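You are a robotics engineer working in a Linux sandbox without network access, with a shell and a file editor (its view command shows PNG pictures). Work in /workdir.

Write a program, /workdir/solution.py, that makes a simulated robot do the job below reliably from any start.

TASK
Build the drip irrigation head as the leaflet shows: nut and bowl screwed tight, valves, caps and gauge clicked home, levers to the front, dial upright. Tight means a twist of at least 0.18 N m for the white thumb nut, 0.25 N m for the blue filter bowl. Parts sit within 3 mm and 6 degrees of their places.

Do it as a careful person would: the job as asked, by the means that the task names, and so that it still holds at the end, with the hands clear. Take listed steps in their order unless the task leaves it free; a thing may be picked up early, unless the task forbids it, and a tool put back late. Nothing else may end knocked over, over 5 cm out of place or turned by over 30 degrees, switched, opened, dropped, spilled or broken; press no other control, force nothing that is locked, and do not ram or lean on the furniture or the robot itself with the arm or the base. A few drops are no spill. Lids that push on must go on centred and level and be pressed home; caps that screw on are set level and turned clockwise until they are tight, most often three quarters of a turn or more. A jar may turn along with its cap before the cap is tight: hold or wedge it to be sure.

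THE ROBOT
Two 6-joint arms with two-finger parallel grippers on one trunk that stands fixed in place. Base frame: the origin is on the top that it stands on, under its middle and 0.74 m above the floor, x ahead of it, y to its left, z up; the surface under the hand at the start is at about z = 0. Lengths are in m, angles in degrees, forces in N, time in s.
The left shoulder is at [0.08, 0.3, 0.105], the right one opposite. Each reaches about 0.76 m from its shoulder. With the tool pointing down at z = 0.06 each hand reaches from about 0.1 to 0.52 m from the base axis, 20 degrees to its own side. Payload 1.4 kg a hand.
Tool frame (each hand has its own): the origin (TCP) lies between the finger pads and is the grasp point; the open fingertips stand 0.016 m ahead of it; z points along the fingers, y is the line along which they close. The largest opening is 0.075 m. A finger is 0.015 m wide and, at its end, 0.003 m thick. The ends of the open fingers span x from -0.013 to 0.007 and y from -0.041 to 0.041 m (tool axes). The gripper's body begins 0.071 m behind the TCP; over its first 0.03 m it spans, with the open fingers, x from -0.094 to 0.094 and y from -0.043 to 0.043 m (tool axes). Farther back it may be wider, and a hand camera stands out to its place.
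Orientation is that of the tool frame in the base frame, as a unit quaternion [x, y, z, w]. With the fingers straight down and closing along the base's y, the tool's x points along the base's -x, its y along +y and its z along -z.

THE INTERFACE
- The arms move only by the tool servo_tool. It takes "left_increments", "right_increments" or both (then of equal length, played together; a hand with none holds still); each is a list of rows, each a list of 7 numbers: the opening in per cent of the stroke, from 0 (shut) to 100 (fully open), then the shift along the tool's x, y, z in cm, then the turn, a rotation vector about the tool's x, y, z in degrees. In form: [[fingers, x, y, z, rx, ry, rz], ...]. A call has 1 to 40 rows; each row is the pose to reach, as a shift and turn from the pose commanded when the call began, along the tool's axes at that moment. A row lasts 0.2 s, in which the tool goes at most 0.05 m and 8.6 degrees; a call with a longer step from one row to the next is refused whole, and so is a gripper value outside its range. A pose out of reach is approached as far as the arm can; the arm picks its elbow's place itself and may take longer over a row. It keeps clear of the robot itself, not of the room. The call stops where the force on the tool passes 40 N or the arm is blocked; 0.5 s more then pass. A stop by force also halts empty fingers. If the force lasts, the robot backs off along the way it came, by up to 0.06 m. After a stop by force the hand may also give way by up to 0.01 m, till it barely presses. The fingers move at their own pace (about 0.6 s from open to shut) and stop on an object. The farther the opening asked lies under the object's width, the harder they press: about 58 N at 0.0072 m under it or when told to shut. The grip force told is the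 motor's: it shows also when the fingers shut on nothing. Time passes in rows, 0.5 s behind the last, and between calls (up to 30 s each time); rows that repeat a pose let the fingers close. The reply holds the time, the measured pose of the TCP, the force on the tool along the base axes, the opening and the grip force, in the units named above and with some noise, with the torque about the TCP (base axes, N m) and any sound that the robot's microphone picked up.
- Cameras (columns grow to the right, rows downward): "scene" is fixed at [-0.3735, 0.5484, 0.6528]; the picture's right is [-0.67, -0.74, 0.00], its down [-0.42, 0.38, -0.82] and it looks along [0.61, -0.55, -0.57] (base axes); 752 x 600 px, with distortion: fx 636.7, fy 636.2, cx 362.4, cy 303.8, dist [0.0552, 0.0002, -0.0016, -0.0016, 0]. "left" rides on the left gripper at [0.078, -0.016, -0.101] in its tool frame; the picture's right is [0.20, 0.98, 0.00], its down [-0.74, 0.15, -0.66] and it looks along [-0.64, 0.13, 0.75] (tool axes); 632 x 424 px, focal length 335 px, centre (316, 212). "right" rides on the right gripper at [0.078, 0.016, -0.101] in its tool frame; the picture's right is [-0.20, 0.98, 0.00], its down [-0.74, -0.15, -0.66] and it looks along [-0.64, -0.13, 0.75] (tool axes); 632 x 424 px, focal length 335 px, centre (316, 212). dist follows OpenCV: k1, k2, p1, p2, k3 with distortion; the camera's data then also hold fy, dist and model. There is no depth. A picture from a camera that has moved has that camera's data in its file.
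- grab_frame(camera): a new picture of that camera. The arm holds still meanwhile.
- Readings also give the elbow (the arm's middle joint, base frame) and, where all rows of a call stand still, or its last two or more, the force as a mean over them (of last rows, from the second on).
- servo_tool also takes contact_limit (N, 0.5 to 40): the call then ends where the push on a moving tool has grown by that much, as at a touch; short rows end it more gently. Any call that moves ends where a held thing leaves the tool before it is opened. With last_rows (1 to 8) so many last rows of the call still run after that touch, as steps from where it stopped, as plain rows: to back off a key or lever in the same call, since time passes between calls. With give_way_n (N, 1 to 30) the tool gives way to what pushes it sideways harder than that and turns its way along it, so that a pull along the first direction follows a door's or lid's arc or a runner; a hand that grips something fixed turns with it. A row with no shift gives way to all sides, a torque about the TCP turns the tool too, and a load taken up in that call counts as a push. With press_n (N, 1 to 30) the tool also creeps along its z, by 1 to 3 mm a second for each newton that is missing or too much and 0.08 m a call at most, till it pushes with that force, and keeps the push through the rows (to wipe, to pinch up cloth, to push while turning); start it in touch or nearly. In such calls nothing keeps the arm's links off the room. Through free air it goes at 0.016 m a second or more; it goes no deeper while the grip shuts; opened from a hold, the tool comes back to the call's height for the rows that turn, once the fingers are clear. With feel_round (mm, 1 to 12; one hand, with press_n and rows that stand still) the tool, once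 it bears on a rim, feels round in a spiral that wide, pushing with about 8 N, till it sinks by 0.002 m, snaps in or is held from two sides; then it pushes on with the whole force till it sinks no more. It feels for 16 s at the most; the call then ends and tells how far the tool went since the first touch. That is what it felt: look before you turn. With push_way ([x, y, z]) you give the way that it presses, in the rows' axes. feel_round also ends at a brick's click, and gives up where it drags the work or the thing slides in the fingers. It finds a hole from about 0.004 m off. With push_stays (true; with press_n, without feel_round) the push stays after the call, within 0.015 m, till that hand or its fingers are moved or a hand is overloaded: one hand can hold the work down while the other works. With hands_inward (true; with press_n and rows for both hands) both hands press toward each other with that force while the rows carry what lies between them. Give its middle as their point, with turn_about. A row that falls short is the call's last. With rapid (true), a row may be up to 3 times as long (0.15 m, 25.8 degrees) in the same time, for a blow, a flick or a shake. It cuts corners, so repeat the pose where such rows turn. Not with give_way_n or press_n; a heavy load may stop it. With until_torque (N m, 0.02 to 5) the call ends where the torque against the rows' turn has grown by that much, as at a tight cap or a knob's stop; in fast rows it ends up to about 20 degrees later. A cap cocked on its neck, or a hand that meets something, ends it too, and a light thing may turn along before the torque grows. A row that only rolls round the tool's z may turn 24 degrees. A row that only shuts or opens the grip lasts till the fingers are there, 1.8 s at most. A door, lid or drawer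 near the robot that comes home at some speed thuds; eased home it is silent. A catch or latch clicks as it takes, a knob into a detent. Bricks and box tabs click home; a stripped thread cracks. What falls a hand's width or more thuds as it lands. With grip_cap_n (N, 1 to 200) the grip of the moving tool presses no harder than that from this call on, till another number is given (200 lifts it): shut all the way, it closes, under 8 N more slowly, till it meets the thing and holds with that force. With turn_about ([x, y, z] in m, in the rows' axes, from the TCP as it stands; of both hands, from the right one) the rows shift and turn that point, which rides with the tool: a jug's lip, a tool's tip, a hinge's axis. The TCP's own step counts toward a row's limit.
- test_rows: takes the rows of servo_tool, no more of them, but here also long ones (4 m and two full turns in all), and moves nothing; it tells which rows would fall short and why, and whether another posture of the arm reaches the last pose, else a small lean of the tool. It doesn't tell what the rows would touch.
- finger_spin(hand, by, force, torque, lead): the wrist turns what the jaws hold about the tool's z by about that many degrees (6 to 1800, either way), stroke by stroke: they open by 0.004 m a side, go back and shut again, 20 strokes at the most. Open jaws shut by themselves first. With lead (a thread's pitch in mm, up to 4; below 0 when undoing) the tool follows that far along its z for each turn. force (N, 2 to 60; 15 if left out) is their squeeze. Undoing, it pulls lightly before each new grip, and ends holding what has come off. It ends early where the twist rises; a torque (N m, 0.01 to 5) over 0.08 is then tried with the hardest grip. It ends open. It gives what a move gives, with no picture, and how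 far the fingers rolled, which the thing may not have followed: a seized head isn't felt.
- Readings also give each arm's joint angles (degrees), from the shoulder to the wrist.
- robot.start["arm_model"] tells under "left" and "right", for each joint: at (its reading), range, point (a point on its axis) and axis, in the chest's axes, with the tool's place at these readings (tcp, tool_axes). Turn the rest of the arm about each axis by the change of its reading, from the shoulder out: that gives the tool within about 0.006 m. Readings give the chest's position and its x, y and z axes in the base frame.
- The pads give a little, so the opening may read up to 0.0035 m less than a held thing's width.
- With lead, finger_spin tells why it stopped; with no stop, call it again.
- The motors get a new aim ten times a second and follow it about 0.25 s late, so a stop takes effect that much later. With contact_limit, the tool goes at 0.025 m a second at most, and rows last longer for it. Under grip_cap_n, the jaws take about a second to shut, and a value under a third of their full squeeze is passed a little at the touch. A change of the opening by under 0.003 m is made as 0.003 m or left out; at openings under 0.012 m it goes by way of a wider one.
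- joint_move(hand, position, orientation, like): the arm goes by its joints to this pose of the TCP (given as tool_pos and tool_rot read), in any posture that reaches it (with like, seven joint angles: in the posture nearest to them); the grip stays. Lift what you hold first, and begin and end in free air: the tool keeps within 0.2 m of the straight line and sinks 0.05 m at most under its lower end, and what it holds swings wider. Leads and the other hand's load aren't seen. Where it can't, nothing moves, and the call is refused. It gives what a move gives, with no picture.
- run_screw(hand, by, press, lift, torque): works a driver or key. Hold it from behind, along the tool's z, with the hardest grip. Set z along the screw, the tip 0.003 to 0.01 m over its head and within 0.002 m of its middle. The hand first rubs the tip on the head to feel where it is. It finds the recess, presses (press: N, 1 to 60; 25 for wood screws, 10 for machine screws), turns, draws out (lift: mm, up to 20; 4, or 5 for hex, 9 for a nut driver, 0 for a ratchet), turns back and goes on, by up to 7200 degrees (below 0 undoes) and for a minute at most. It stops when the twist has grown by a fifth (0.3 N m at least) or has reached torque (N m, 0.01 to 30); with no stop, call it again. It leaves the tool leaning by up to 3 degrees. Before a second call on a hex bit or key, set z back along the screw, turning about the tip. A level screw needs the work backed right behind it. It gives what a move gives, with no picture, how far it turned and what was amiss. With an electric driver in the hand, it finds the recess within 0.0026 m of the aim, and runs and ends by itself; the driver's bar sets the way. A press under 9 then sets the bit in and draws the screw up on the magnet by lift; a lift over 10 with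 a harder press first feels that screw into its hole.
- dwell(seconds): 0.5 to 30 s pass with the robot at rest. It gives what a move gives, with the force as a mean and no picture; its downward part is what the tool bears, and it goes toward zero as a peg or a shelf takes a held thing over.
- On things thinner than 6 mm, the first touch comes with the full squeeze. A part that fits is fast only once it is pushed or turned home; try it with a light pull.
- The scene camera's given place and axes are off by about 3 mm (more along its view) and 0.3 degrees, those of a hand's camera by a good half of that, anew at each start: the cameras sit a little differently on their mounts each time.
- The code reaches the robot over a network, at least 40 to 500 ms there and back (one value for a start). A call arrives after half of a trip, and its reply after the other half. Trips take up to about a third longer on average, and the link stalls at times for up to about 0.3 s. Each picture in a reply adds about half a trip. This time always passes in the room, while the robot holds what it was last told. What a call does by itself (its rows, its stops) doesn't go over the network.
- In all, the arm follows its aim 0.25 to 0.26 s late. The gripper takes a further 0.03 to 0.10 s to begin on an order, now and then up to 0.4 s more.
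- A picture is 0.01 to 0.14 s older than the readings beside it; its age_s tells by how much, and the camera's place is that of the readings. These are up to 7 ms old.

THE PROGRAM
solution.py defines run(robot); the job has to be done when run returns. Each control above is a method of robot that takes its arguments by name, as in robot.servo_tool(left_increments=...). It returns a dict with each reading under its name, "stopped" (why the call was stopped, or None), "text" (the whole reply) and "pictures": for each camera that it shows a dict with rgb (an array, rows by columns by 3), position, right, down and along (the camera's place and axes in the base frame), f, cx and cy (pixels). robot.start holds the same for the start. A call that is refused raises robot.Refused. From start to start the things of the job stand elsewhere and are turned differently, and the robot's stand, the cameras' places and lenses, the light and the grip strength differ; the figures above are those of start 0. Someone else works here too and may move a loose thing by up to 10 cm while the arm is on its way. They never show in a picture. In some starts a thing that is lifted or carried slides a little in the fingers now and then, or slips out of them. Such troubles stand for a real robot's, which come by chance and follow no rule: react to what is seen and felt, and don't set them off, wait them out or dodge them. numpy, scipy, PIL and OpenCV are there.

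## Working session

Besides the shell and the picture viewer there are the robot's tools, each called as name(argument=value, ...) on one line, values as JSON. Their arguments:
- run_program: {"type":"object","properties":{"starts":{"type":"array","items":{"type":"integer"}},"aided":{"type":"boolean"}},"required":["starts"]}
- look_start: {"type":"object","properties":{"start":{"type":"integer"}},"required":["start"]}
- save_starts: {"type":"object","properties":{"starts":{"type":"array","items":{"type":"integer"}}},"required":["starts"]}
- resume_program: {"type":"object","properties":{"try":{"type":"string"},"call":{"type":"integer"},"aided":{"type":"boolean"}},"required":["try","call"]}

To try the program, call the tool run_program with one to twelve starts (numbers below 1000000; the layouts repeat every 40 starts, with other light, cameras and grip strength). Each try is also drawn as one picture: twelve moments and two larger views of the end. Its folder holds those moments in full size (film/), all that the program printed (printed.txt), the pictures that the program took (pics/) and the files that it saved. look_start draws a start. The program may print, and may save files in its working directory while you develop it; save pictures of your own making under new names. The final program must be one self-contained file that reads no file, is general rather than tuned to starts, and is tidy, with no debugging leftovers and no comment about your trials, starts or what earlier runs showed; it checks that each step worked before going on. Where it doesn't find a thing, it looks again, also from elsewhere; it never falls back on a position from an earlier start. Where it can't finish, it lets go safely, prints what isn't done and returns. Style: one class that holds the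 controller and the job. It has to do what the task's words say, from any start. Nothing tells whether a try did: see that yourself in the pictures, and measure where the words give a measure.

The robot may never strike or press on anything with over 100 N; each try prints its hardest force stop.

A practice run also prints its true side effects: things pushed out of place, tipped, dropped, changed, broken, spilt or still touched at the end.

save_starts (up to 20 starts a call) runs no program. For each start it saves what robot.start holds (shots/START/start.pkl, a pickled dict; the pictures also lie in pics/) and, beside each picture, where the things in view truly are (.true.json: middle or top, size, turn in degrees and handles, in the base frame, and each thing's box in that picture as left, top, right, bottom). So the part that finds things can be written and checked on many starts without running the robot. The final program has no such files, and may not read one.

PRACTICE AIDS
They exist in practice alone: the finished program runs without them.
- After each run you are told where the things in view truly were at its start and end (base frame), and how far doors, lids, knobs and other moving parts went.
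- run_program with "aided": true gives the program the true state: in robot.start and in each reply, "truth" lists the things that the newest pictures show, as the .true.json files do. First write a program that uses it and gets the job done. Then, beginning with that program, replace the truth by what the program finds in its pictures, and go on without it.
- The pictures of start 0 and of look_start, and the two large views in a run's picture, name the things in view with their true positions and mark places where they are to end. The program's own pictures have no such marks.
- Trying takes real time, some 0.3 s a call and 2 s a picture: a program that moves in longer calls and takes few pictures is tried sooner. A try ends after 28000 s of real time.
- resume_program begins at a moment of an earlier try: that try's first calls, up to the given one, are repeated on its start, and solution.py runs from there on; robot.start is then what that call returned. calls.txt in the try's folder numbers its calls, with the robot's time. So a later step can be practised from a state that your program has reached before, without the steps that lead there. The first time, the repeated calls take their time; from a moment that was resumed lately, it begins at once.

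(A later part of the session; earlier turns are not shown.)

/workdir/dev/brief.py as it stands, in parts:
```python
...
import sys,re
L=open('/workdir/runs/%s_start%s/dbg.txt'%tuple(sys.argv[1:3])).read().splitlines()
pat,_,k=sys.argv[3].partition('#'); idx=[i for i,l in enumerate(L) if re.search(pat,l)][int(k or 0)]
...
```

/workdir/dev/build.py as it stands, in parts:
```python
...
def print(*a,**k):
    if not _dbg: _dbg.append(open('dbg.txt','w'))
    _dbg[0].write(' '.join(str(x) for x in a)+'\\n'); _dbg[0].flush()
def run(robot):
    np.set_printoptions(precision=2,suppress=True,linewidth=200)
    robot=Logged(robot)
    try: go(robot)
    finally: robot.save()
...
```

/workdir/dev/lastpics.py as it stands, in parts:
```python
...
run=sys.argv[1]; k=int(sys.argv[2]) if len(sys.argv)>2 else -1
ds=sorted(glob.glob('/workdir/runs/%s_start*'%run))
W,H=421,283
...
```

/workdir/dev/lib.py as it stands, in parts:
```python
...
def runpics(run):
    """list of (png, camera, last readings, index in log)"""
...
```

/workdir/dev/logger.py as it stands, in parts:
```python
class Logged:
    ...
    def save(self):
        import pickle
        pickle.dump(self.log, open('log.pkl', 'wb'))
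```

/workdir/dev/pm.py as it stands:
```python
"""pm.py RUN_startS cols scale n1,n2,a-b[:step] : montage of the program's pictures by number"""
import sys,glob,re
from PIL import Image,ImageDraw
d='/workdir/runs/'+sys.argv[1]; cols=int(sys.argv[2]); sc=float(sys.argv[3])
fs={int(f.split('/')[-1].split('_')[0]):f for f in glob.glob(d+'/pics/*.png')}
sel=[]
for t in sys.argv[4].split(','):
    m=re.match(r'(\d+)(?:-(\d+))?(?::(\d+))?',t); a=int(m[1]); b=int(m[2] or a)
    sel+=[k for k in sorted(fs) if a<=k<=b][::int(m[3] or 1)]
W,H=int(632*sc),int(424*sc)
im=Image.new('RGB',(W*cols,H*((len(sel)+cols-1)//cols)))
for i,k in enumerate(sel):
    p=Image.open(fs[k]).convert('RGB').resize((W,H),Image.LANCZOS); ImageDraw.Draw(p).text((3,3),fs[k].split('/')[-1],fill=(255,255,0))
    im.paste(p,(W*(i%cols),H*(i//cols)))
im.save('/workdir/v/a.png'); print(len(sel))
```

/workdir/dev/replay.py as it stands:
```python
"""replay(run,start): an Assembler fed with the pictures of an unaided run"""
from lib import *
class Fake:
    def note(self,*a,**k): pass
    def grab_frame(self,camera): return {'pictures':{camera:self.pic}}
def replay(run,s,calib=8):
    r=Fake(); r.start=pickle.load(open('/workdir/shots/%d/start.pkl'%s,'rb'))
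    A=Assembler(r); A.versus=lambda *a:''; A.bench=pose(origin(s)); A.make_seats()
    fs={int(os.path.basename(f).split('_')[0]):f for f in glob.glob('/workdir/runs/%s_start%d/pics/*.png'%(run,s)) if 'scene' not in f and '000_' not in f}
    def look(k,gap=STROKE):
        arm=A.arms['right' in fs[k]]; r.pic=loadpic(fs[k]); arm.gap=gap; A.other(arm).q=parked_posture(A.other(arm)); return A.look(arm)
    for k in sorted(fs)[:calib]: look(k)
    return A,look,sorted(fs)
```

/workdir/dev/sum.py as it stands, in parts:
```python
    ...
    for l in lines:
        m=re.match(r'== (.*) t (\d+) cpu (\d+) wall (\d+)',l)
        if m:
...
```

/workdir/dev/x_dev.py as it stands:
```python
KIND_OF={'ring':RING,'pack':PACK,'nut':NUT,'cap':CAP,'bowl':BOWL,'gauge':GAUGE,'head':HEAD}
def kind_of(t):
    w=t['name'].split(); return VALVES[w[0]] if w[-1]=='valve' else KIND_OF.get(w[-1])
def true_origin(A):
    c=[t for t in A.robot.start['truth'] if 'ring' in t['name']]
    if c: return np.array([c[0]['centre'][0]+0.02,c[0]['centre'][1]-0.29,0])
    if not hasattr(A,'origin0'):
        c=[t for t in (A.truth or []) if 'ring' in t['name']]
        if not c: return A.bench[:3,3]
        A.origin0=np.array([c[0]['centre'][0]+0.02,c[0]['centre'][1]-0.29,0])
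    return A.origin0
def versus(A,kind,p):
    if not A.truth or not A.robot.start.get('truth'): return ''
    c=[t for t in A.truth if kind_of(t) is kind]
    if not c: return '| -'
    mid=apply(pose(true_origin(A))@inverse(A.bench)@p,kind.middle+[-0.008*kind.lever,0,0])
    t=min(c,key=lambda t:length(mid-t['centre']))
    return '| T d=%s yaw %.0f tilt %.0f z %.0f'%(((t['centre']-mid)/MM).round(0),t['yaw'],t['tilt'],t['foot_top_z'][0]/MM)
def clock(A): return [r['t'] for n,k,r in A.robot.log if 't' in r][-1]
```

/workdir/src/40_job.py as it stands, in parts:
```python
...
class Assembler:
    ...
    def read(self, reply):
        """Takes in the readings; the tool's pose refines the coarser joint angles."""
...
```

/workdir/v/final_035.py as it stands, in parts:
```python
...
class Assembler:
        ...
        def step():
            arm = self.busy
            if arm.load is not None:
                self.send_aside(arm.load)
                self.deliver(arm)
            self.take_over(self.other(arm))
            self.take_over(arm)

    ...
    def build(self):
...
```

run_program(starts=[298,304,317,310,313,305,306,280,281,282,283,284], aided=true)

```text
start 298: the program ran to its end; ended at 1613 s after 781 calls; force stops 2, the hardest at 42 N; side effects: none; picture: runs/037_start298/film.png
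truly, at the start (base frame, m): red sealing ring middle [0.25, 0.52, 0.015], turned -90.0 degrees; orange filter pack middle [0.458, 0.072, 0.007], turned 174.0 degrees; orange filter pack middle [0.652, 0.432, 0.007], turned -41.0 degrees; orange filter pack middle [0.061, 0.466, 0.007], turned -57.0 degrees; orange filter pack middle [0.525, 0.431, 0.007], turned -109.0 degrees; white thumb nut middle [0.355, 0.51, 0.008], turned 61.0 degrees; blue filter bowl middle [0.443, 0.415, 0.029], turned -99.0 degrees; small white cap middle [0.357, 0.292, 0.009], turned 178.0 degrees; pressure gauge middle [0.425, 0.244, 0.017], turned 153.0 degrees; red valve middle [0.392, -0.025, 0.042], turned -90.0 degrees; black outlet head middle [0.126, -0.06, 0.016], turned -61.0 degrees; blue valve middle [0.392, 0.105, 0.042], turned -90.0 degrees; black outlet head middle [0.237, -0.072, 0.013], turned -71.0 degrees; yellow valve middle [0.392, -0.09, 0.042], turned -90.0 degrees; black outlet head middle [0.325, -0.027, 0.013], turned -176.0 degrees; green valve middle [0.392, 0.04, 0.042], turned -90.0 degrees
truly, at the end (base frame, m): red sealing ring middle [0.27, 0.366, 0.053], turned -179.0 degrees; blue filter bowl middle [0.27, 0.365, 0.111], turned 160.0 degrees; small white cap middle [0.27, 0.365, 0.164], turned 149.0 degrees; pressure gauge middle [0.27, 0.28, 0.066], turned -91.0 degrees; red valve middle [0.262, 0.21, 0.078], turned -91.0 degrees; black outlet head middle [0.27, 0.21, 0.116], turned -88.0 degrees; blue valve middle [0.262, 0.158, 0.078], turned -90.0 degrees; black outlet head middle [0.27, 0.106, 0.117], turned -1.0 degrees; yellow valve middle [0.262, 0.106, 0.078], turned -91.0 degrees; black outlet head middle [0.269, 0.055, 0.116],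 turned -177.0 degrees; green valve middle [0.262, 0.055, 0.078], turned -92.0 degrees; black outlet head middle [0.27, 0.158, 0.116], turned -85.0 degrees; drip manifold middle [0.27, 0.23, 0.07], turned -90.0 degrees

start 304: the program ran to its end; ended at 1463 s after 739 calls; force stops 0; side effects: none; picture: runs/037_start304/film.png
truly, at the start (base frame, m): red sealing ring middle [0.25, 0.42, 0.015], turned -90.0 degrees; orange filter pack middle [0.48, 0.055, 0.007], turned 168.0 degrees; orange filter pack middle [0.473, 0.153, 0.007], turned 0.0 degrees; orange filter pack middle [0.589, 0.427, 0.007], turned -50.0 degrees; orange filter pack middle [0.331, 0.484, 0.007], turned 25.0 degrees; white thumb nut middle [0.404, 0.461, 0.008], turned 101.0 degrees; blue filter bowl middle [0.458, 0.34, 0.029], turned -115.0 degrees; small white cap middle [0.354, 0.201, 0.009], turned -110.0 degrees; pressure gauge middle [0.359, 0.111, 0.024], turned 100.0 degrees; red valve middle [0.392, -0.125, 0.042], turned -90.0 degrees; black outlet head middle [0.123, -0.096, 0.016], turned -54.0 degrees; blue valve middle [0.392, 0.005, 0.042], turned -90.0 degrees; black outlet head middle [0.179, -0.181, 0.016], turned -123.0 degrees; yellow valve middle [0.392, -0.19, 0.042], turned -90.0 degrees; black outlet head middle [0.316, -0.132, 0.013], turned -132.0 degrees; green valve middle [0.392, -0.06, 0.042], turned -90.0 degrees
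truly, at the end (base frame, m): blue filter bowl middle [0.27, 0.265, 0.111], turned 126.0 degrees; small white cap middle [0.354, 0.201, 0.009], turned -110.0 degrees; pressure gauge middle [0.359, 0.111, 0.024], turned 100.0 degrees; red valve middle [0.392, -0.125, 0.042], turned -90.0 degrees; black outlet head middle [0.123, -0.096, 0.016], turned -54.0 degrees; blue valve middle [0.393, 0.007, 0.042], turned -99.0 degrees; black outlet head middle [0.179, -0.181, 0.016], turned -123.0 degrees; yellow valve middle [0.392, -0.19, 0.042], turned -90.0 degrees; black outlet head middle [0.316, -0.132, 0.013], turned -132.0 degrees; green valve middle [0.392, -0.06, 0.042], turned -90.0 degrees; black outlet head middle [0.355, -0.238, 0.016], turned -70.0 degrees; drip manifold middle [0.27, 0.13, 0.07], turned -90.0 degrees

start 317: the program ran to its end; ended at 940 s after 492 calls; force stops 0; side effects: none; picture: runs/037_start317/film.png
truly, at the start (base frame, m): red sealing ring middle [0.25, 0.22, 0.015], turned -90.0 degrees; orange filter pack middle [0.483, -0.034, 0.007], turned 44.0 degrees; orange filter pack middle [0.574, 0.284, 0.007], turned -178.0 degrees; orange filter pack middle [0.086, 0.091, 0.007], turned 90.0 degrees; orange filter pack middle [0.359, 0.181, 0.007], turned -178.0 degrees; white thumb nut middle [0.342, 0.271, 0.008], turned -77.0 degrees; blue filter bowl middle [0.505, 0.134, 0.029], turned -136.0 degrees; pressure gauge middle [0.4, -0.115, 0.03], turned -90.0 degrees; red valve middle [0.392, -0.325, 0.042], turned -90.0 degrees; black outlet head middle [0.183, -0.299, 0.016], turned -107.0 degrees; blue valve middle [0.392, -0.195, 0.042], turned -90.0 degrees; black outlet head middle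 [0.172, -0.411, 0.016], turned -101.0 degrees; yellow valve middle [0.392, -0.39, 0.042], turned -90.0 degrees; black outlet head middle [0.24, -0.37, 0.013], turned 157.0 degrees; green valve middle [0.392, -0.26, 0.042], turned -90.0 degrees; black outlet head middle [0.231, -0.46, 0.016], turned -117.0 degrees
truly, at the end (base frame, m): red sealing ring middle [0.25, 0.22, 0.015], turned -90.0 degrees; orange filter pack middle [0.483, -0.034, 0.007], turned 44.0 degrees; orange filter pack middle [0.574, 0.284, 0.007], turned -178.0 degrees; orange filter pack middle [0.359, 0.181, 0.007], turned -178.0 degrees; white thumb nut middle [0.342, 0.271, 0.008], turned -77.0 degrees; blue filter bowl middle [0.505, 0.134, 0.029], turned -136.0 degrees; small white cap middle [0.352, 0.105, 0.009], turned 43.0 degrees; pressure gauge middle [0.27, -0.02, 0.066], turned -89.0 degrees; red valve middle [0.262, -0.09, 0.078], turned -89.0 degrees; black outlet head middle [0.183, -0.182, 0.013], turned -54.0 degrees; blue valve middle [0.387, -0.219, 0.032], turned -152.0 degrees; yellow valve middle [0.262, -0.194, 0.078], turned -89.0 degrees; black outlet head middle [0.27, -0.194, 0.116], turned 178.0 degrees; green valve middle [0.1, -0.182, 0.009], turned -8.0 degrees; black outlet head middle [0.27, -0.09, 0.116], turned 0.0 degrees

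start 310: the program ran to its end; ended at 1190 s after 593 calls; force stops 0; side effects: none; picture: runs/037_start310/film.png
truly, at the start (base frame, m): red sealing ring middle [0.2, 0.47, 0.015], turned -90.0 degrees; orange filter pack middle [0.487, 0.461, 0.007], turned 165.0 degrees; orange filter pack middle [0.055, 0.147, 0.007], turned 114.0 degrees; orange filter pack middle [0.05, 0.465, 0.007], turned 117.0 degrees; orange filter pack middle [0.45, 0.333, 0.007], turned -14.0 degrees; white thumb nut middle [0.326, 0.672, 0.008], turned -64.0 degrees; blue filter bowl middle [0.343, 0.462, 0.029], turned -26.0 degrees; small white cap middle [0.306, 0.311, 0.009], turned -110.0 degrees; red valve middle [0.342, -0.075, 0.042], turned -90.0 degrees; black outlet head middle [0.129, -0.015, 0.016], turned -110.0 degrees; black outlet head middle [0.169, -0.171, 0.016], turned -77.0 degrees; yellow valve middle [0.342, -0.14, 0.042], turned -90.0 degrees; black outlet head middle [0.218, -0.117, 0.016], turned -100.0 degrees; green valve middle [0.342, -0.01, 0.042], turned -90.0 degrees; black outlet head middle [0.175, -0.096, 0.016], turned -90.0 degrees; drip manifold middle [0.22, 0.18, 0.07], turned -90.0 degrees
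truly, at the end (base frame, m): red sealing ring middle [0.221, 0.315, 0.053], turned -89.0 degrees; blue filter bowl middle [0.22, 0.315, 0.121], turned -68.0 degrees; small white cap middle [0.306, 0.311, 0.009], turned -110.0 degrees; pressure gauge middle [0.35, 0.135, 0.03], turned -90.0 degrees; red valve middle [0.342, -0.075, 0.042], turned -90.0 degrees; blue valve middle [0.342, 0.055, 0.042], turned -90.0 degrees; black outlet head middle [0.169, -0.171, 0.016], turned -77.0 degrees; yellow valve middle [0.342, -0.14, 0.042], turned -90.0 degrees; black outlet head middle [0.218, -0.117, 0.016], turned -100.0 degrees; green valve middle [0.342, -0.01, 0.042], turned -90.0 degrees; black outlet head middle [0.175, -0.096, 0.016], turned -90.0 degrees; drip manifold middle [0.22, 0.18, 0.07], turned -90.0 degrees

start 313: the program ran to its end; ended at 1671 s after 831 calls; force stops 0; side effects: none; picture: runs/037_start313/film.png
truly, at the start (base frame, m): red sealing ring middle [0.2, 0.37, 0.015], turned -90.0 degrees; orange filter pack middle [0.378, 0.475, 0.007], turned -153.0 degrees; orange filter pack middle [0.526, 0.341, 0.007], turned -45.0 degrees; orange filter pack middle [0.326, 0.574, 0.007], turned 58.0 degrees; orange filter pack middle [0.398, 0.229, 0.007], turned -131.0 degrees; white thumb nut middle [0.158, 0.5, 0.008], turned -180.0 degrees; blue filter bowl middle [0.377, 0.342, 0.029], turned 163.0 degrees; small white cap middle [0.338, 0.117, 0.009], turned 162.0 degrees; pressure gauge middle [0.312, 0.025, 0.017], turned -113.0 degrees; red valve middle [0.342, -0.175, 0.042], turned -90.0 degrees; black outlet head middle [0.174, -0.214, 0.013], turned 132.0 degrees; blue valve middle [0.342,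 -0.045, 0.042], turned -90.0 degrees; black outlet head middle [0.087, -0.162, 0.016], turned -117.0 degrees; yellow valve middle [0.342, -0.24, 0.042], turned -90.0 degrees; black outlet head middle [0.248, -0.193, 0.016], turned -107.0 degrees; green valve middle [0.342, -0.11, 0.042], turned -90.0 degrees
truly, at the end (base frame, m): red sealing ring middle [0.2, 0.37, 0.015], turned -90.0 degrees; orange filter pack middle [0.378, 0.475, 0.007], turned -153.0 degrees; orange filter pack middle [0.326, 0.574, 0.007], turned 58.0 degrees; orange filter pack middle [0.398, 0.229, 0.007], turned -131.0 degrees; white thumb nut middle [0.158, 0.5, 0.008], turned -180.0 degrees; blue filter bowl middle [0.377, 0.342, 0.029], turned 163.0 degrees; small white cap middle [0.338, 0.117, 0.009], turned 162.0 degrees; red valve middle [0.212, 0.06, 0.078], turned -90.0 degrees; black outlet head middle [0.22, -0.044, 0.116], turned -179.0 degrees; blue valve middle [0.212, 0.008, 0.078], turned -89.0 degrees; black outlet head middle [0.22, -0.097, 0.117], turned -177.0 degrees; yellow valve middle [0.212, -0.044, 0.078], turned -89.0 degrees; black outlet head middle [0.22, 0.06, 0.116], turned -178.0 degrees; green valve middle [0.212, -0.096, 0.078], turned -91.0 degrees; black outlet head middle [0.22, 0.008, 0.116], turned -87.0 degrees; drip manifold middle [0.22, 0.08, 0.07], turned -90.0 degrees

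start 305: the program ran to its end; ended at 2033 s after 940 calls; force stops 1, the hardest at 40 N; side effects: none; picture: runs/037_start305/film.png
truly, at the start (base frame, m): red sealing ring middle [0.25, 0.22, 0.015], turned -90.0 degrees; orange filter pack middle [0.378, 0.07, 0.007], turned -156.0 degrees; orange filter pack middle [0.363, 0.155, 0.007], turned 79.0 degrees; orange filter pack middle [0.139, 0.207, 0.007], turned -63.0 degrees; white thumb nut middle [0.35, 0.348, 0.008], turned -153.0 degrees; blue filter bowl middle [0.539, 0.139, 0.029], turned 89.0 degrees; small white cap middle [0.356, -0.056, 0.009], turned -93.0 degrees; pressure gauge middle [0.439, -0.069, 0.017], turned -81.0 degrees; red valve middle [0.392, -0.325, 0.042], turned -90.0 degrees; black outlet head middle [0.162, -0.255, 0.016], turned -72.0 degrees; blue valve middle [0.392, -0.195, 0.042], turned -90.0 degrees; black outlet head middle [0.19, -0.433, 0.016], turned -73.0 degrees; yellow valve middle [0.392, -0.39, 0.042], turned -90.0 degrees; black outlet head middle [0.311, -0.332, 0.013], turned 93.0 degrees; green valve middle [0.392, -0.26, 0.042], turned -90.0 degrees; black outlet head middle [0.305, -0.382, 0.016], turned -88.0 degrees
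truly, at the end (base frame, m): red sealing ring middle [0.25, 0.22, 0.015], turned -90.0 degrees; orange filter pack middle [0.378, 0.07, 0.007], turned -156.0 degrees; orange filter pack middle [0.363, 0.155, 0.007], turned 79.0 degrees; orange filter pack middle [0.139, 0.207, 0.007], turned -63.0 degrees; white thumb nut middle [0.35, 0.348, 0.008], turned -153.0 degrees; small white cap middle [0.356, -0.056, 0.009], turned -93.0 degrees; pressure gauge middle [0.481, -0.075, 0.031], turned 21.0 degrees; red valve middle [0.263, -0.09, 0.078], turned -90.0 degrees; black outlet head middle [0.175, -0.233, 0.013], turned -35.0 degrees; blue valve middle [0.263, -0.142, 0.078], turned -90.0 degrees; black outlet head middle [0.145, -0.36, 0.016], turned -72.0 degrees; yellow valve middle [0.253, -0.195, 0.086], turned -88.0 degrees; black outlet head middle [0.406, -0.377, 0.035], turned 177.0 degrees; green valve middle [0.266, -0.245, 0.087], turned -88.0 degrees; black outlet head middle [0.271, -0.09, 0.116], turned -86.0 degrees

start 306: the program ran to its end; ended at 1354 s after 764 calls; force stops 0; side effects: none; picture: runs/037_start306/film.png
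truly, at the start (base frame, m): red sealing ring middle [0.25, 0.02, 0.015], turned -90.0 degrees; orange filter pack middle [0.151, 0.074, 0.007], turned 168.0 degrees; orange filter pack middle [0.163, -0.088, 0.007], turned 162.0 degrees; orange filter pack middle [0.326, 0.13, 0.007], turned -122.0 degrees; orange filter pack middle [0.42, -0.172, 0.007], turned -91.0 degrees; white thumb nut middle [0.327, 0.057, 0.008], turned 162.0 degrees; blue filter bowl middle [0.483, -0.038, 0.029], turned 40.0 degrees; small white cap middle [0.372, -0.229, 0.009], turned 28.0 degrees; pressure gauge middle [0.4, -0.315, 0.03], turned -90.0 degrees; red valve middle [0.392, -0.525, 0.042], turned -90.0 degrees; black outlet head middle [0.103, -0.429, 0.016], turned -112.0 degrees; blue valve middle [0.392, -0.395, 0.042], turned -90.0 degrees; black outlet head middle [0.114, -0.613, 0.016], turned -84.0 degrees; yellow valve middle [0.392, -0.59, 0.042], turned -90.0 degrees; black outlet head middle [0.186, -0.457, 0.016], turned -89.0 degrees; green valve middle [0.392, -0.46, 0.042], turned -90.0 degrees
truly, at the end (base frame, m): red sealing ring middle [0.271, -0.135, 0.053], turned 153.0 degrees; orange filter pack middle [0.27, -0.135, 0.121], turned -89.0 degrees; orange filter pack middle [0.271, -0.135, 0.079], turned -170.0 degrees; orange filter pack middle [0.271, -0.134, 0.107], turned -77.0 degrees; orange filter pack middle [0.271, -0.135, 0.093], turned -134.0 degrees; white thumb nut middle [0.271, -0.135, 0.143], turned 162.0 degrees; blue filter bowl middle [0.271, -0.135, 0.121], turned 141.0 degrees; small white cap middle [0.372, -0.229, 0.009], turned 28.0 degrees; pressure gauge middle [0.4, -0.315, 0.03], turned -90.0 degrees; red valve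 middle [0.392, -0.525, 0.042], turned -90.0 degrees; black outlet head middle [0.103, -0.429, 0.016], turned -112.0 degrees; blue valve middle [0.392, -0.395, 0.042], turned -90.0 degrees; black outlet head middle [0.114, -0.613, 0.016], turned -84.0 degrees; yellow valve middle [0.392, -0.59, 0.042], turned -90.0 degrees; black outlet head middle [0.186, -0.457, 0.016], turned -89.0 degrees; green valve middle [0.392, -0.46, 0.042], turned -90.0 degrees

start 280: the program ran to its end; ended at 2206 s after 847 calls; force stops 1, the hardest at 40 N; side effects: drip discs2 on the floor; drip bowl is still touched; picture: runs/037_start280/film.png
truly, at the start (base frame, m): red sealing ring middle [0.25, 0.32, 0.015], turned -90.0 degrees; orange filter pack middle [0.14, 0.098, 0.007], turned -112.0 degrees; orange filter pack middle [0.492, 0.23, 0.007], turned -60.0 degrees; orange filter pack middle [0.158, 0.229, 0.007], turned -103.0 degrees; white thumb nut middle [0.207, 0.432, 0.008], turned -69.0 degrees; blue filter bowl middle [0.459, 0.331, 0.029], turned -3.0 degrees; small white cap middle [0.422, 0.072, 0.009], turned 136.0 degrees; pressure gauge middle [0.4, -0.015, 0.03], turned -90.0 degrees; red valve middle [0.392, -0.225, 0.042], turned -90.0 degrees; black outlet head middle [0.16, -0.259, 0.016], turned -105.0 degrees; blue valve middle [0.392, -0.095, 0.042], turned -90.0 degrees; black outlet head middle [0.162, -0.18, 0.016], turned -120.0 degrees; yellow valve middle [0.392, -0.29, 0.042], turned -90.0 degrees; black outlet head middle [0.212, -0.243, 0.016], turned -97.0 degrees; green valve middle [0.392, -0.16, 0.042], turned -90.0 degrees; black outlet head middle [0.272, -0.29, 0.016], turned -127.0 degrees
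truly, at the end (base frame, m): red sealing ring middle [0.275, 0.19, 0.054], turned -108.0 degrees; orange filter pack middle [0.275, 0.191, 0.108], turned 111.0 degrees; white thumb nut middle [0.14, 0.601, 0.008], turned 57.0 degrees; blue filter bowl middle [0.273, 0.165, 0.205], turned -35.0 degrees; small white cap middle [0.422, 0.072, 0.009], turned 136.0 degrees; pressure gauge middle [0.4, -0.015, 0.03], turned -90.0 degrees; red valve middle [0.392, -0.225, 0.042], turned -90.0 degrees; black outlet head middle [0.16, -0.259, 0.016], turned -105.0 degrees; blue valve middle [0.392, -0.095, 0.042], turned -90.0 degrees; black outlet head middle [0.162, -0.18, 0.016], turned -120.0 degrees; yellow valve middle [0.392, -0.29, 0.042], turned -90.0 degrees; black outlet head middle [0.212, -0.243, 0.016], turned -97.0 degrees; green valve middle [0.392, -0.16, 0.042], turned -90.0 degrees; black outlet head middle [0.272, -0.29, 0.016], turned -127.0 degrees; drip manifold middle [0.273, 0.056, 0.071], turned -91.0 degrees

start 281: the program ran to its end; ended at 1564 s after 773 calls; force stops 0; side effects: none; picture: runs/037_start281/film.png
truly, at the start (base frame, m): red sealing ring middle [0.25, 0.32, 0.015], turned -90.0 degrees; orange filter pack middle [0.385, 0.188, 0.007], turned -25.0 degrees; orange filter pack middle [0.502, 0.094, 0.007], turned -14.0 degrees; orange filter pack middle [0.095, 0.136, 0.007], turned -50.0 degrees; orange filter pack middle [0.366, 0.356, 0.007], turned 76.0 degrees; white thumb nut middle [0.253, 0.481, 0.008], turned 150.0 degrees; blue filter bowl middle [0.489, 0.284, 0.029], turned 168.0 degrees; small white cap middle [0.345, 0.03, 0.009], turned -98.0 degrees; pressure gauge middle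 [0.4, -0.015, 0.03], turned -90.0 degrees; red valve middle [0.392, -0.225, 0.042], turned -90.0 degrees; black outlet head middle [0.192, -0.127, 0.016], turned -78.0 degrees; blue valve middle [0.392, -0.095, 0.042], turned -90.0 degrees; black outlet head middle [0.265, -0.359, 0.013], turned -90.0 degrees; yellow valve middle [0.392, -0.29, 0.042], turned -90.0 degrees; black outlet head middle [0.241, -0.245, 0.016], turned -96.0 degrees; green valve middle [0.392, -0.16, 0.042], turned -90.0 degrees
truly, at the end (base frame, m): red sealing ring middle [0.25, 0.32, 0.015], turned -90.0 degrees; orange filter pack middle [0.385, 0.188, 0.007], turned -25.0 degrees; orange filter pack middle [0.502, 0.094, 0.007], turned -14.0 degrees; orange filter pack middle [0.095, 0.136, 0.007], turned -50.0 degrees; orange filter pack middle [0.366, 0.356, 0.007], turned 76.0 degrees; white thumb nut middle [0.253, 0.481, 0.008], turned 150.0 degrees; blue filter bowl middle [0.489, 0.284, 0.029], turned 168.0 degrees; small white cap middle [0.345, 0.03, 0.009], turned -98.0 degrees; pressure gauge middle [0.311, -0.053, 0.029], turned -47.0 degrees; red valve middle [0.262, 0.01, 0.078], turned -90.0 degrees; black outlet head middle [0.27, 0.01, 0.116], turned 0.0 degrees; blue valve middle [0.112, 0.004, 0.01], turned 143.0 degrees; black outlet head middle [0.27, -0.095, 0.116], turned -1.0 degrees; yellow valve middle [0.263, -0.092, 0.078], turned -105.0 degrees; black outlet head middle [0.356, -0.198, 0.016], turned -42.0 degrees; green valve middle [0.259, -0.148, 0.086], turned -92.0 degrees

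start 282: the program ran to its end; ended at 1700 s after 834 calls; force stops 0; side effects: drip nut on the floor; picture: runs/037_start282/film.png
truly, at the start (base frame, m): red sealing ring middle [0.25, 0.22, 0.015], turned -90.0 degrees; orange filter pack middle [0.574, 0.279, 0.007], turned 112.0 degrees; orange filter pack middle [0.371, 0.162, 0.007], turned 107.0 degrees; orange filter pack middle [0.409, 0.278, 0.007], turned 165.0 degrees; orange filter pack middle [0.045, 0.158, 0.007], turned 131.0 degrees; white thumb nut middle [0.33, 0.261, 0.008], turned -165.0 degrees; blue filter bowl middle [0.48, 0.16, 0.029], turned 74.0 degrees; pressure gauge middle [0.368, -0.078, 0.017], turned 46.0 degrees; red valve middle [0.392, -0.325, 0.042], turned -90.0 degrees; black outlet head middle [0.193, -0.357, 0.016], turned -97.0 degrees; blue valve middle [0.392, -0.195, 0.042], turned -90.0 degrees; yellow valve middle [0.392, -0.39, 0.042], turned -90.0 degrees; black outlet head middle [0.163, -0.239, 0.013], turned 25.0 degrees; green valve middle [0.392, -0.26, 0.042], turned -90.0 degrees; black outlet head middle [0.329, -0.452, 0.016], turned -82.0 degrees; drip manifold middle [0.27, -0.07, 0.07], turned -90.0 degrees
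truly, at the end (base frame, m): red sealing ring middle [0.271, 0.065, 0.053], turned 45.0 degrees; blue filter bowl middle [0.27, 0.065, 0.121], turned -82.0 degrees; small white cap middle [0.4, 0.023, 0.009], turned -98.0 degrees; red valve middle [0.392, -0.325, 0.042], turned -90.0 degrees; black outlet head middle [0.193, -0.357, 0.016], turned -97.0 degrees; blue valve middle [0.392, -0.195, 0.042], turned -90.0 degrees; black outlet head middle [0.15, -0.436, 0.013], turned 52.0 degrees; yellow valve middle [0.392, -0.39, 0.042], turned -90.0 degrees; black outlet head middle [0.163, -0.239, 0.013], turned 25.0 degrees; green valve middle [0.392, -0.26, 0.042], turned -90.0 degrees; black outlet head middle [0.329, -0.452, 0.016], turned -82.0 degrees

start 283: the program ran to its end; ended at 1218 s after 671 calls; force stops 0; side effects: none; picture: runs/037_start283/film.png
truly, at the start (base frame, m): red sealing ring middle [0.25, 0.22, 0.015], turned -90.0 degrees; orange filter pack middle [0.47, -0.167, 0.007], turned 12.0 degrees; orange filter pack middle [0.382, 0.425, 0.007], turned 11.0 degrees; orange filter pack middle [0.407, 0.116, 0.007], turned -127.0 degrees; orange filter pack middle [0.322, 0.313, 0.007], turned 82.0 degrees; white thumb nut middle [0.273, 0.414, 0.008], turned 36.0 degrees; blue filter bowl middle [0.444, 0.249, 0.029], turned 91.0 degrees; small white cap middle [0.453, 0.005, 0.009], turned -41.0 degrees; pressure gauge middle [0.4, -0.115, 0.03], turned -90.0 degrees; red valve middle [0.392, -0.325, 0.042], turned -90.0 degrees; black outlet head middle [0.24, -0.359, 0.016], turned -81.0 degrees; blue valve middle [0.392, -0.195, 0.042], turned -90.0 degrees; yellow valve middle [0.392, -0.39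, 0.042], turned -90.0 degrees; black outlet head middle [0.291, -0.327, 0.016], turned -87.0 degrees; green valve middle [0.392, -0.26, 0.042], turned -90.0 degrees; black outlet head middle [0.302, -0.389, 0.016], turned -109.0 degrees
truly, at the end (base frame, m): red sealing ring middle [0.25, 0.22, 0.015], turned -90.0 degrees; orange filter pack middle [0.47, -0.167, 0.007], turned 12.0 degrees; orange filter pack middle [0.382, 0.425, 0.007], turned 11.0 degrees; orange filter pack middle [0.407, 0.116, 0.007], turned -127.0 degrees; orange filter pack middle [0.322, 0.313, 0.007], turned 82.0 degrees; white thumb nut middle [0.273, 0.414, 0.008], turned 36.0 degrees; blue filter bowl middle [0.444, 0.249, 0.029], turned 91.0 degrees; small white cap middle [0.453, 0.005, 0.009], turned -41.0 degrees; pressure gauge middle [0.27, -0.02, 0.066], turned -90.0 degrees; red valve middle [0.262, -0.09, 0.078], turned -90.0 degrees; black outlet head middle [0.108, -0.266, 0.013], turned 0.0 degrees; blue valve middle [0.251, -0.144, 0.085], turned -88.0 degrees; black outlet head middle [0.27, -0.09, 0.116], turned -176.0 degrees; yellow valve middle [0.262, -0.194, 0.078], turned -90.0 degrees; black outlet head middle [0.27, -0.194, 0.116], turned -3.0 degrees; green valve middle [0.263, -0.245, 0.078], turned -91.0 degrees

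start 284: the program ran to its end; ended at 1213 s after 610 calls; force stops 0; side effects: none; picture: runs/037_start284/film.png
truly, at the start (base frame, m): orange filter pack middle [0.127, 0.158, 0.007], turned -79.0 degrees; orange filter pack middle [0.165, 0.0, 0.007], turned 5.0 degrees; orange filter pack middle [0.48, -0.088, 0.007], turned 102.0 degrees; orange filter pack middle [0.081, 0.006, 0.007], turned 175.0 degrees; white thumb nut middle [0.329, 0.253, 0.008], turned -165.0 degrees; blue filter bowl middle [0.51, 0.308, 0.029], turned 145.0 degrees; small white cap middle [0.373, 0.052, 0.009], turned -96.0 degrees; pressure gauge middle [0.398, -0.037, 0.024], turned -1.0 degrees; red valve middle [0.392, -0.325, 0.042], turned -90.0 degrees; black outlet head middle [0.154, -0.358, 0.016], turned -115.0 degrees; blue valve middle [0.392, -0.195, 0.042], turned -90.0 degrees; black outlet head middle [0.253, -0.457, 0.016], turned -69.0 degrees; yellow valve middle [0.392, -0.39, 0.042], turned -90.0 degrees; black outlet head middle [0.301, -0.335, 0.016], turned -72.0 degrees; green valve middle [0.392, -0.26, 0.042], turned -90.0 degrees; black outlet head middle [0.331, -0.393, 0.016], turned -61.0 degrees
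truly, at the end (base frame, m): blue filter bowl middle [0.27, 0.065, 0.121], turned 7.0 degrees; small white cap middle [0.408, 0.066, 0.009], turned 162.0 degrees; pressure gauge middle [0.427, -0.084, 0.018], turned 80.0 degrees; red valve middle [0.392, -0.325, 0.042], turned -90.0 degrees; black outlet head middle [0.154, -0.358, 0.016], turned -115.0 degrees; blue valve middle [0.392, -0.195, 0.042], turned -90.0 degrees; black outlet head middle [0.253, -0.457, 0.016], turned -69.0 degrees; yellow valve middle [0.392, -0.39, 0.042], turned -90.0 degrees; black outlet head middle [0.301, -0.335, 0.016], turned -72.0 degrees; green valve middle [0.392, -0.26, 0.042], turned -90.0 degrees; black outlet head middle [0.331, -0.393, 0.016], turned -61.0 degrees
```

```bash
cd /workdir && cat > dev/drops.py <<'EOF'
"""drops.py RUN: per seat: drops, troubles, outcome"""
import sys,glob,re
for d in sorted(glob.glob('/workdir/runs/%s_start*'%sys.argv[1]),key=lambda d:int(d.split('start')[1])):
    print(d.split('_')[1]); name=None
    for l in open(d+'/dbg.txt').read().splitlines()+['== end t 0 cpu']:
        m=re.match(r'== (.*) t (\d+) cpu',l)
        if m:
            if name and name!='end' and (len(sys.argv)>2 or any(not x.startswith('D') for x in tr)): print('   %s t%d +%d:'%(name,t0,int(m[2])-t0),'; '.join(tr))
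            name,t0,tr=m[1],int(m[2]),[]
        elif l.startswith('DROP'): tr.append('D'+re.sub(r'\.|DROP \D*',' ',l).replace('  ',' ').replace('  ',' ').replace('[ ','[').replace(' ]',']'))
        elif l.startswith(('Trouble','GAVE','OUT','CRASH')) and not ('slipped' in l and tr and tr[-1][0]=='D'):
            x=re.sub(r'Trouble: |the |\b%s\b ?'%name,'',l).rstrip('.')[:44]
            if tr and tr[-1].rstrip('+')==x: tr[-1]+='+'
            else: tr.append(x)
EOF
python3 dev/drops.py 037; grep -c DROP runs/037*/dbg.txt | awk -F: '{s+=$2}END{print s}'
```

```text
start280
   pack t380 +568: D 418 [0 135 126]; does not come down to its place; slipped out of fingers; no is to be seen; cannot be gripped where it lies; no is to be seen; cannot be gripped where it lies; no is to be seen; GAVE UP 
   pack t948 +446: no is to be seen++; GAVE UP 
   nut t1394 +681: D 1418 [13 263 171]; no is to be seen; does not show clearly; no is to be seen++; GAVE UP 
   bowl t2075 +-2075: D 2106 [6 483 49]; does not come down to its place; left arm was held up on its way; OUT OF TIME
start281
   gauge t74 +95: D 94 [133 -44 156]; cannot be gripped where it lies++++++; GAVE UP 
   red valve t169 +192: D 184 [101 -159 158]; right arm fell short
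   blue valve t361 +505: D 380 [-2 -74 71]; no is to be seen; does not show clearly; no is to be seen++; GAVE UP 
   green valve t909 +453: D 922 [1 -176 91]; no is to be seen+++; GAVE UP 
   head t1435 +125: D 1458 [24 -219 210]; fingers stand on something
start282
   pack t439 +334: D 465 [1 133 150]; does not come down to its place+++++; GAVE UP 
   nut t916 +601: D 946 [2 131 146]; no is to be seen++++; GAVE UP 
   bowl t1517 +177: D 1536 [46 126 190]; D 1576 [119 251 44]; slid through fingers
start283
   blue valve t153 +463: D 170 [-3 -71 76]; no is to be seen+++; GAVE UP 
   yellow valve t616 +169: D 631 [127 -284 152]; cannot be gripped where it lies+++
   green valve t785 +202: D 800 [138 -189 93]; does not come down to its place
start284
   pack t174 +91: fingers did not close on (gap 0 mm); is not where it was seen; D 215 [-104 71 22]
   pack t351 +301: D 383 [4 133 161]; does not come down to its place+++++; GAVE UP 
   pack t652 +287: does not go in; does not sit right; is not where it was seen
   bowl t1009 +196: D 1025 [100 186 219]; D 1066 [43 133 182]; does not show clearly
start298
start304
   pack t156 +304: D 178 [4 134 159]; does not come down to its place+++++; GAVE UP 
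   pack t460 +310: D 483 [-0 135 141]; does not come down to its place+++++; GAVE UP 
   pack t770 +82: D 786 [-17 138 209]; is not where it was seen
   nut t949 +308: D 964 [-5 138 197]; D 1004 [-95 300 55]; left arm fell short; does not go in
   bowl t1257 +200: is not where it was seen; D 1290 [0 133 134]
start305
   gauge t100 +457: D 140 [146 -34 95]; does not show clearly+; no is to be seen+; does not show clearly++; GAVE UP 
   yellow valve t766 +500: D 784 [1 -122 83]; no is to be seen+++; GAVE UP 
   green valve t1266 +488: D 1282 [1 -176 105]; no is to be seen+++; GAVE UP 
   head t1754 +91: is not where it was seen; fingers do not get round part; D 1796 [-106 -184 27]
   head t1845 +187: D 1870 [133 -286 42]; does not come down to its place++++; does not show clearly; cannot be gripped where it lies; GAVE UP 
start306
   pack t235 +311: D 257 [-1 133 141]; does not come down to its place+; does not sit still in fingers; does not come down to its place++; GAVE UP 
   pack t546 +438: D 574 [-1 135 134]; does not go in; slipped out of fingers; does not come down to its place+++++; GAVE UP 
start310
   pack t347 +111: D 368 [-66 -54 163]; fingers did not close on (gap 0 mm); is not where it was seen
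   nut t625 +403: D 647 [119 436 195]; D 687 [96 233 196]; does not go in+
start313
   gauge t84 +161: D 113 [1 52 70]; D 186 [129 -165 294]; cannot be gripped where it lies+++++; GAVE UP 
   yellow valve t526 +202: D 548 [2 -122 95]; fingers do not get round part
   green valve t728 +423: D 755 [133 -190 57]; no is to be seen+
start317
   blue valve t185 +471: D 204 [-4 -73 69]; does not show clearly; no is to be seen++; GAVE UP 
   green valve t702 +66: D 722 [-2 -172 76]; cannot be gripped where it lies+++++; GAVE UP 
88
```

```bash
cd /workdir
cat > dev/at.py <<'EOF'
"""at.py cols scale RUN_startS:t0-t1[:step] ... : pictures by robot time"""
from lib import *
from PIL import Image,ImageDraw
cols,sc=int(sys.argv[1]),float(sys.argv[2]); sel=[]
for a in sys.argv[3:]:
    run,span,*step=a.split(':'); t0,t1=map(float,span.split('-')); pics,L=runpics('/workdir/runs/'+run)
    sel+=[(run[-3:],f,r['t']) for f,c,r,i in pics if t0<=r['t']<=t1][::int(step[0]) if step else 1]
W,H=int(632*sc),int(424*sc); im=Image.new('RGB',(W*cols,H*((len(sel)+cols-1)//cols)))
for i,(s,f,t) in enumerate(sel):
    p=Image.open(f).convert('RGB').resize((W,H),Image.LANCZOS); ImageDraw.Draw(p).text((3,3),'%s %s t%.0f'%(s,os.path.basename(f)[:-4],t),fill=(255,255,0)); im.paste(p,(W*(i%cols),H*(i//cols)))
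im.save('/workdir/v/a.png'); print(len(sel))
EOF
cd dev && python3 at.py 4 0.62 037_start283:172-186 037_start305:786-796 037_start317:206-217 037_start281:96-106 037_start313:190-202 037_start317:724-734 037_start305:142-152
```

```text
7
```

View /workdir/v/a.png

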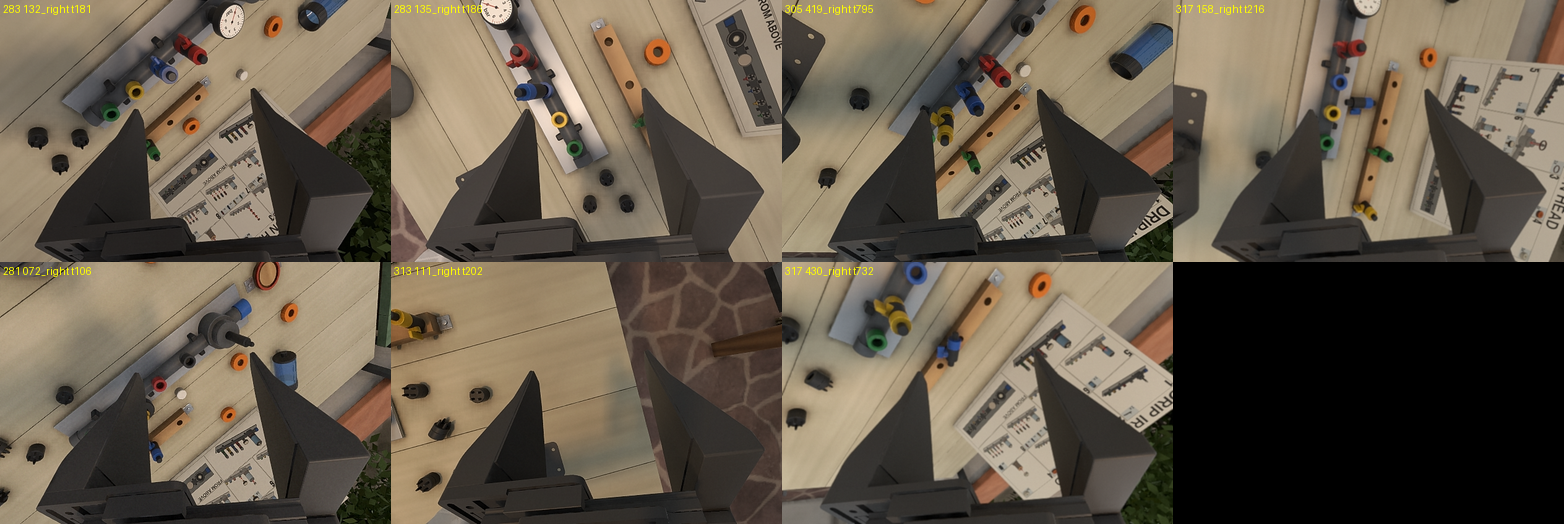

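```bash
cd /workdir && ls && ls src dev v | head -120 && wc -l src/* && diff -rq src src_bak_035 2>/dev/null
```

```text
dev
kin.py
mont.py
pics
runs
shots
solution.py
src
src_bak_025
src_bak_026
src_bak_027
src_bak_031
src_bak_032
src_bak_034
src_bak_035
start0
tab.py
v
dev:
D1.pkl
D2.pkl
an1.py
an2.py
an3.py
at.py
ba.py
ba2.py
barbs.pkl
barbset.py
barbt.py
base0.py
bind.py
brief.py
build.py
calls.py
cands.py
cramped.py
crop.py
data.py
dbg1.py
det.py
detpic.py
drift.py
drops.py
e10.py
e11.py
e12.py
e13.py
e14.py
e15.py
e16.py
e17.py
e2.py
e3.py
e4.py
e5.py
e6.py
e7.py
e8.py
e9.py
geo.py
held.pkl
held.py
items1.pkl
lastpics.py
lib.py
loadev.py
loadset.py
logger.py
mk0.sh
moved.py
names.py
old_tail.txt
ov.py
plan_test.py
pm.py
raw.py
replay.py
selfd.py
selffit.py
selffit2.py
short.py
short2.py
show.py
slips.py
src_old
state.py
sum.py
t.py
util.py
vyaw.py
when.py
x_common.py
x_dev.py
x_starts.py
yaws.py

src:
00_head.py
10_models.py
20_vision.py
25_find.py
26_parts.py
30_arm.py
40_job.py
50_plan.py
60_do.py
90_run.py

v:
a.png
b.png
final_035.py
m0.png
m1.png
m2.png
z.png
   103 src/00_head.py
   195 src/10_models.py
   281 src/20_vision.py
    73 src/25_find.py
   251 src/26_parts.py
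   246 src/30_arm.py
   585 src/40_job.py
   177 src/50_plan.py
   487 src/60_do.py
     4 src/90_run.py
  2402 total
Files src/10_models.py and src_bak_035/10_models.py differ
Files src/26_parts.py and src_bak_035/26_parts.py differ
Files src/40_job.py and src_bak_035/40_job.py differ
Files src/50_plan.py and src_bak_035/50_plan.py differ
Files src/60_do.py and src_bak_035/60_do.py differ
```

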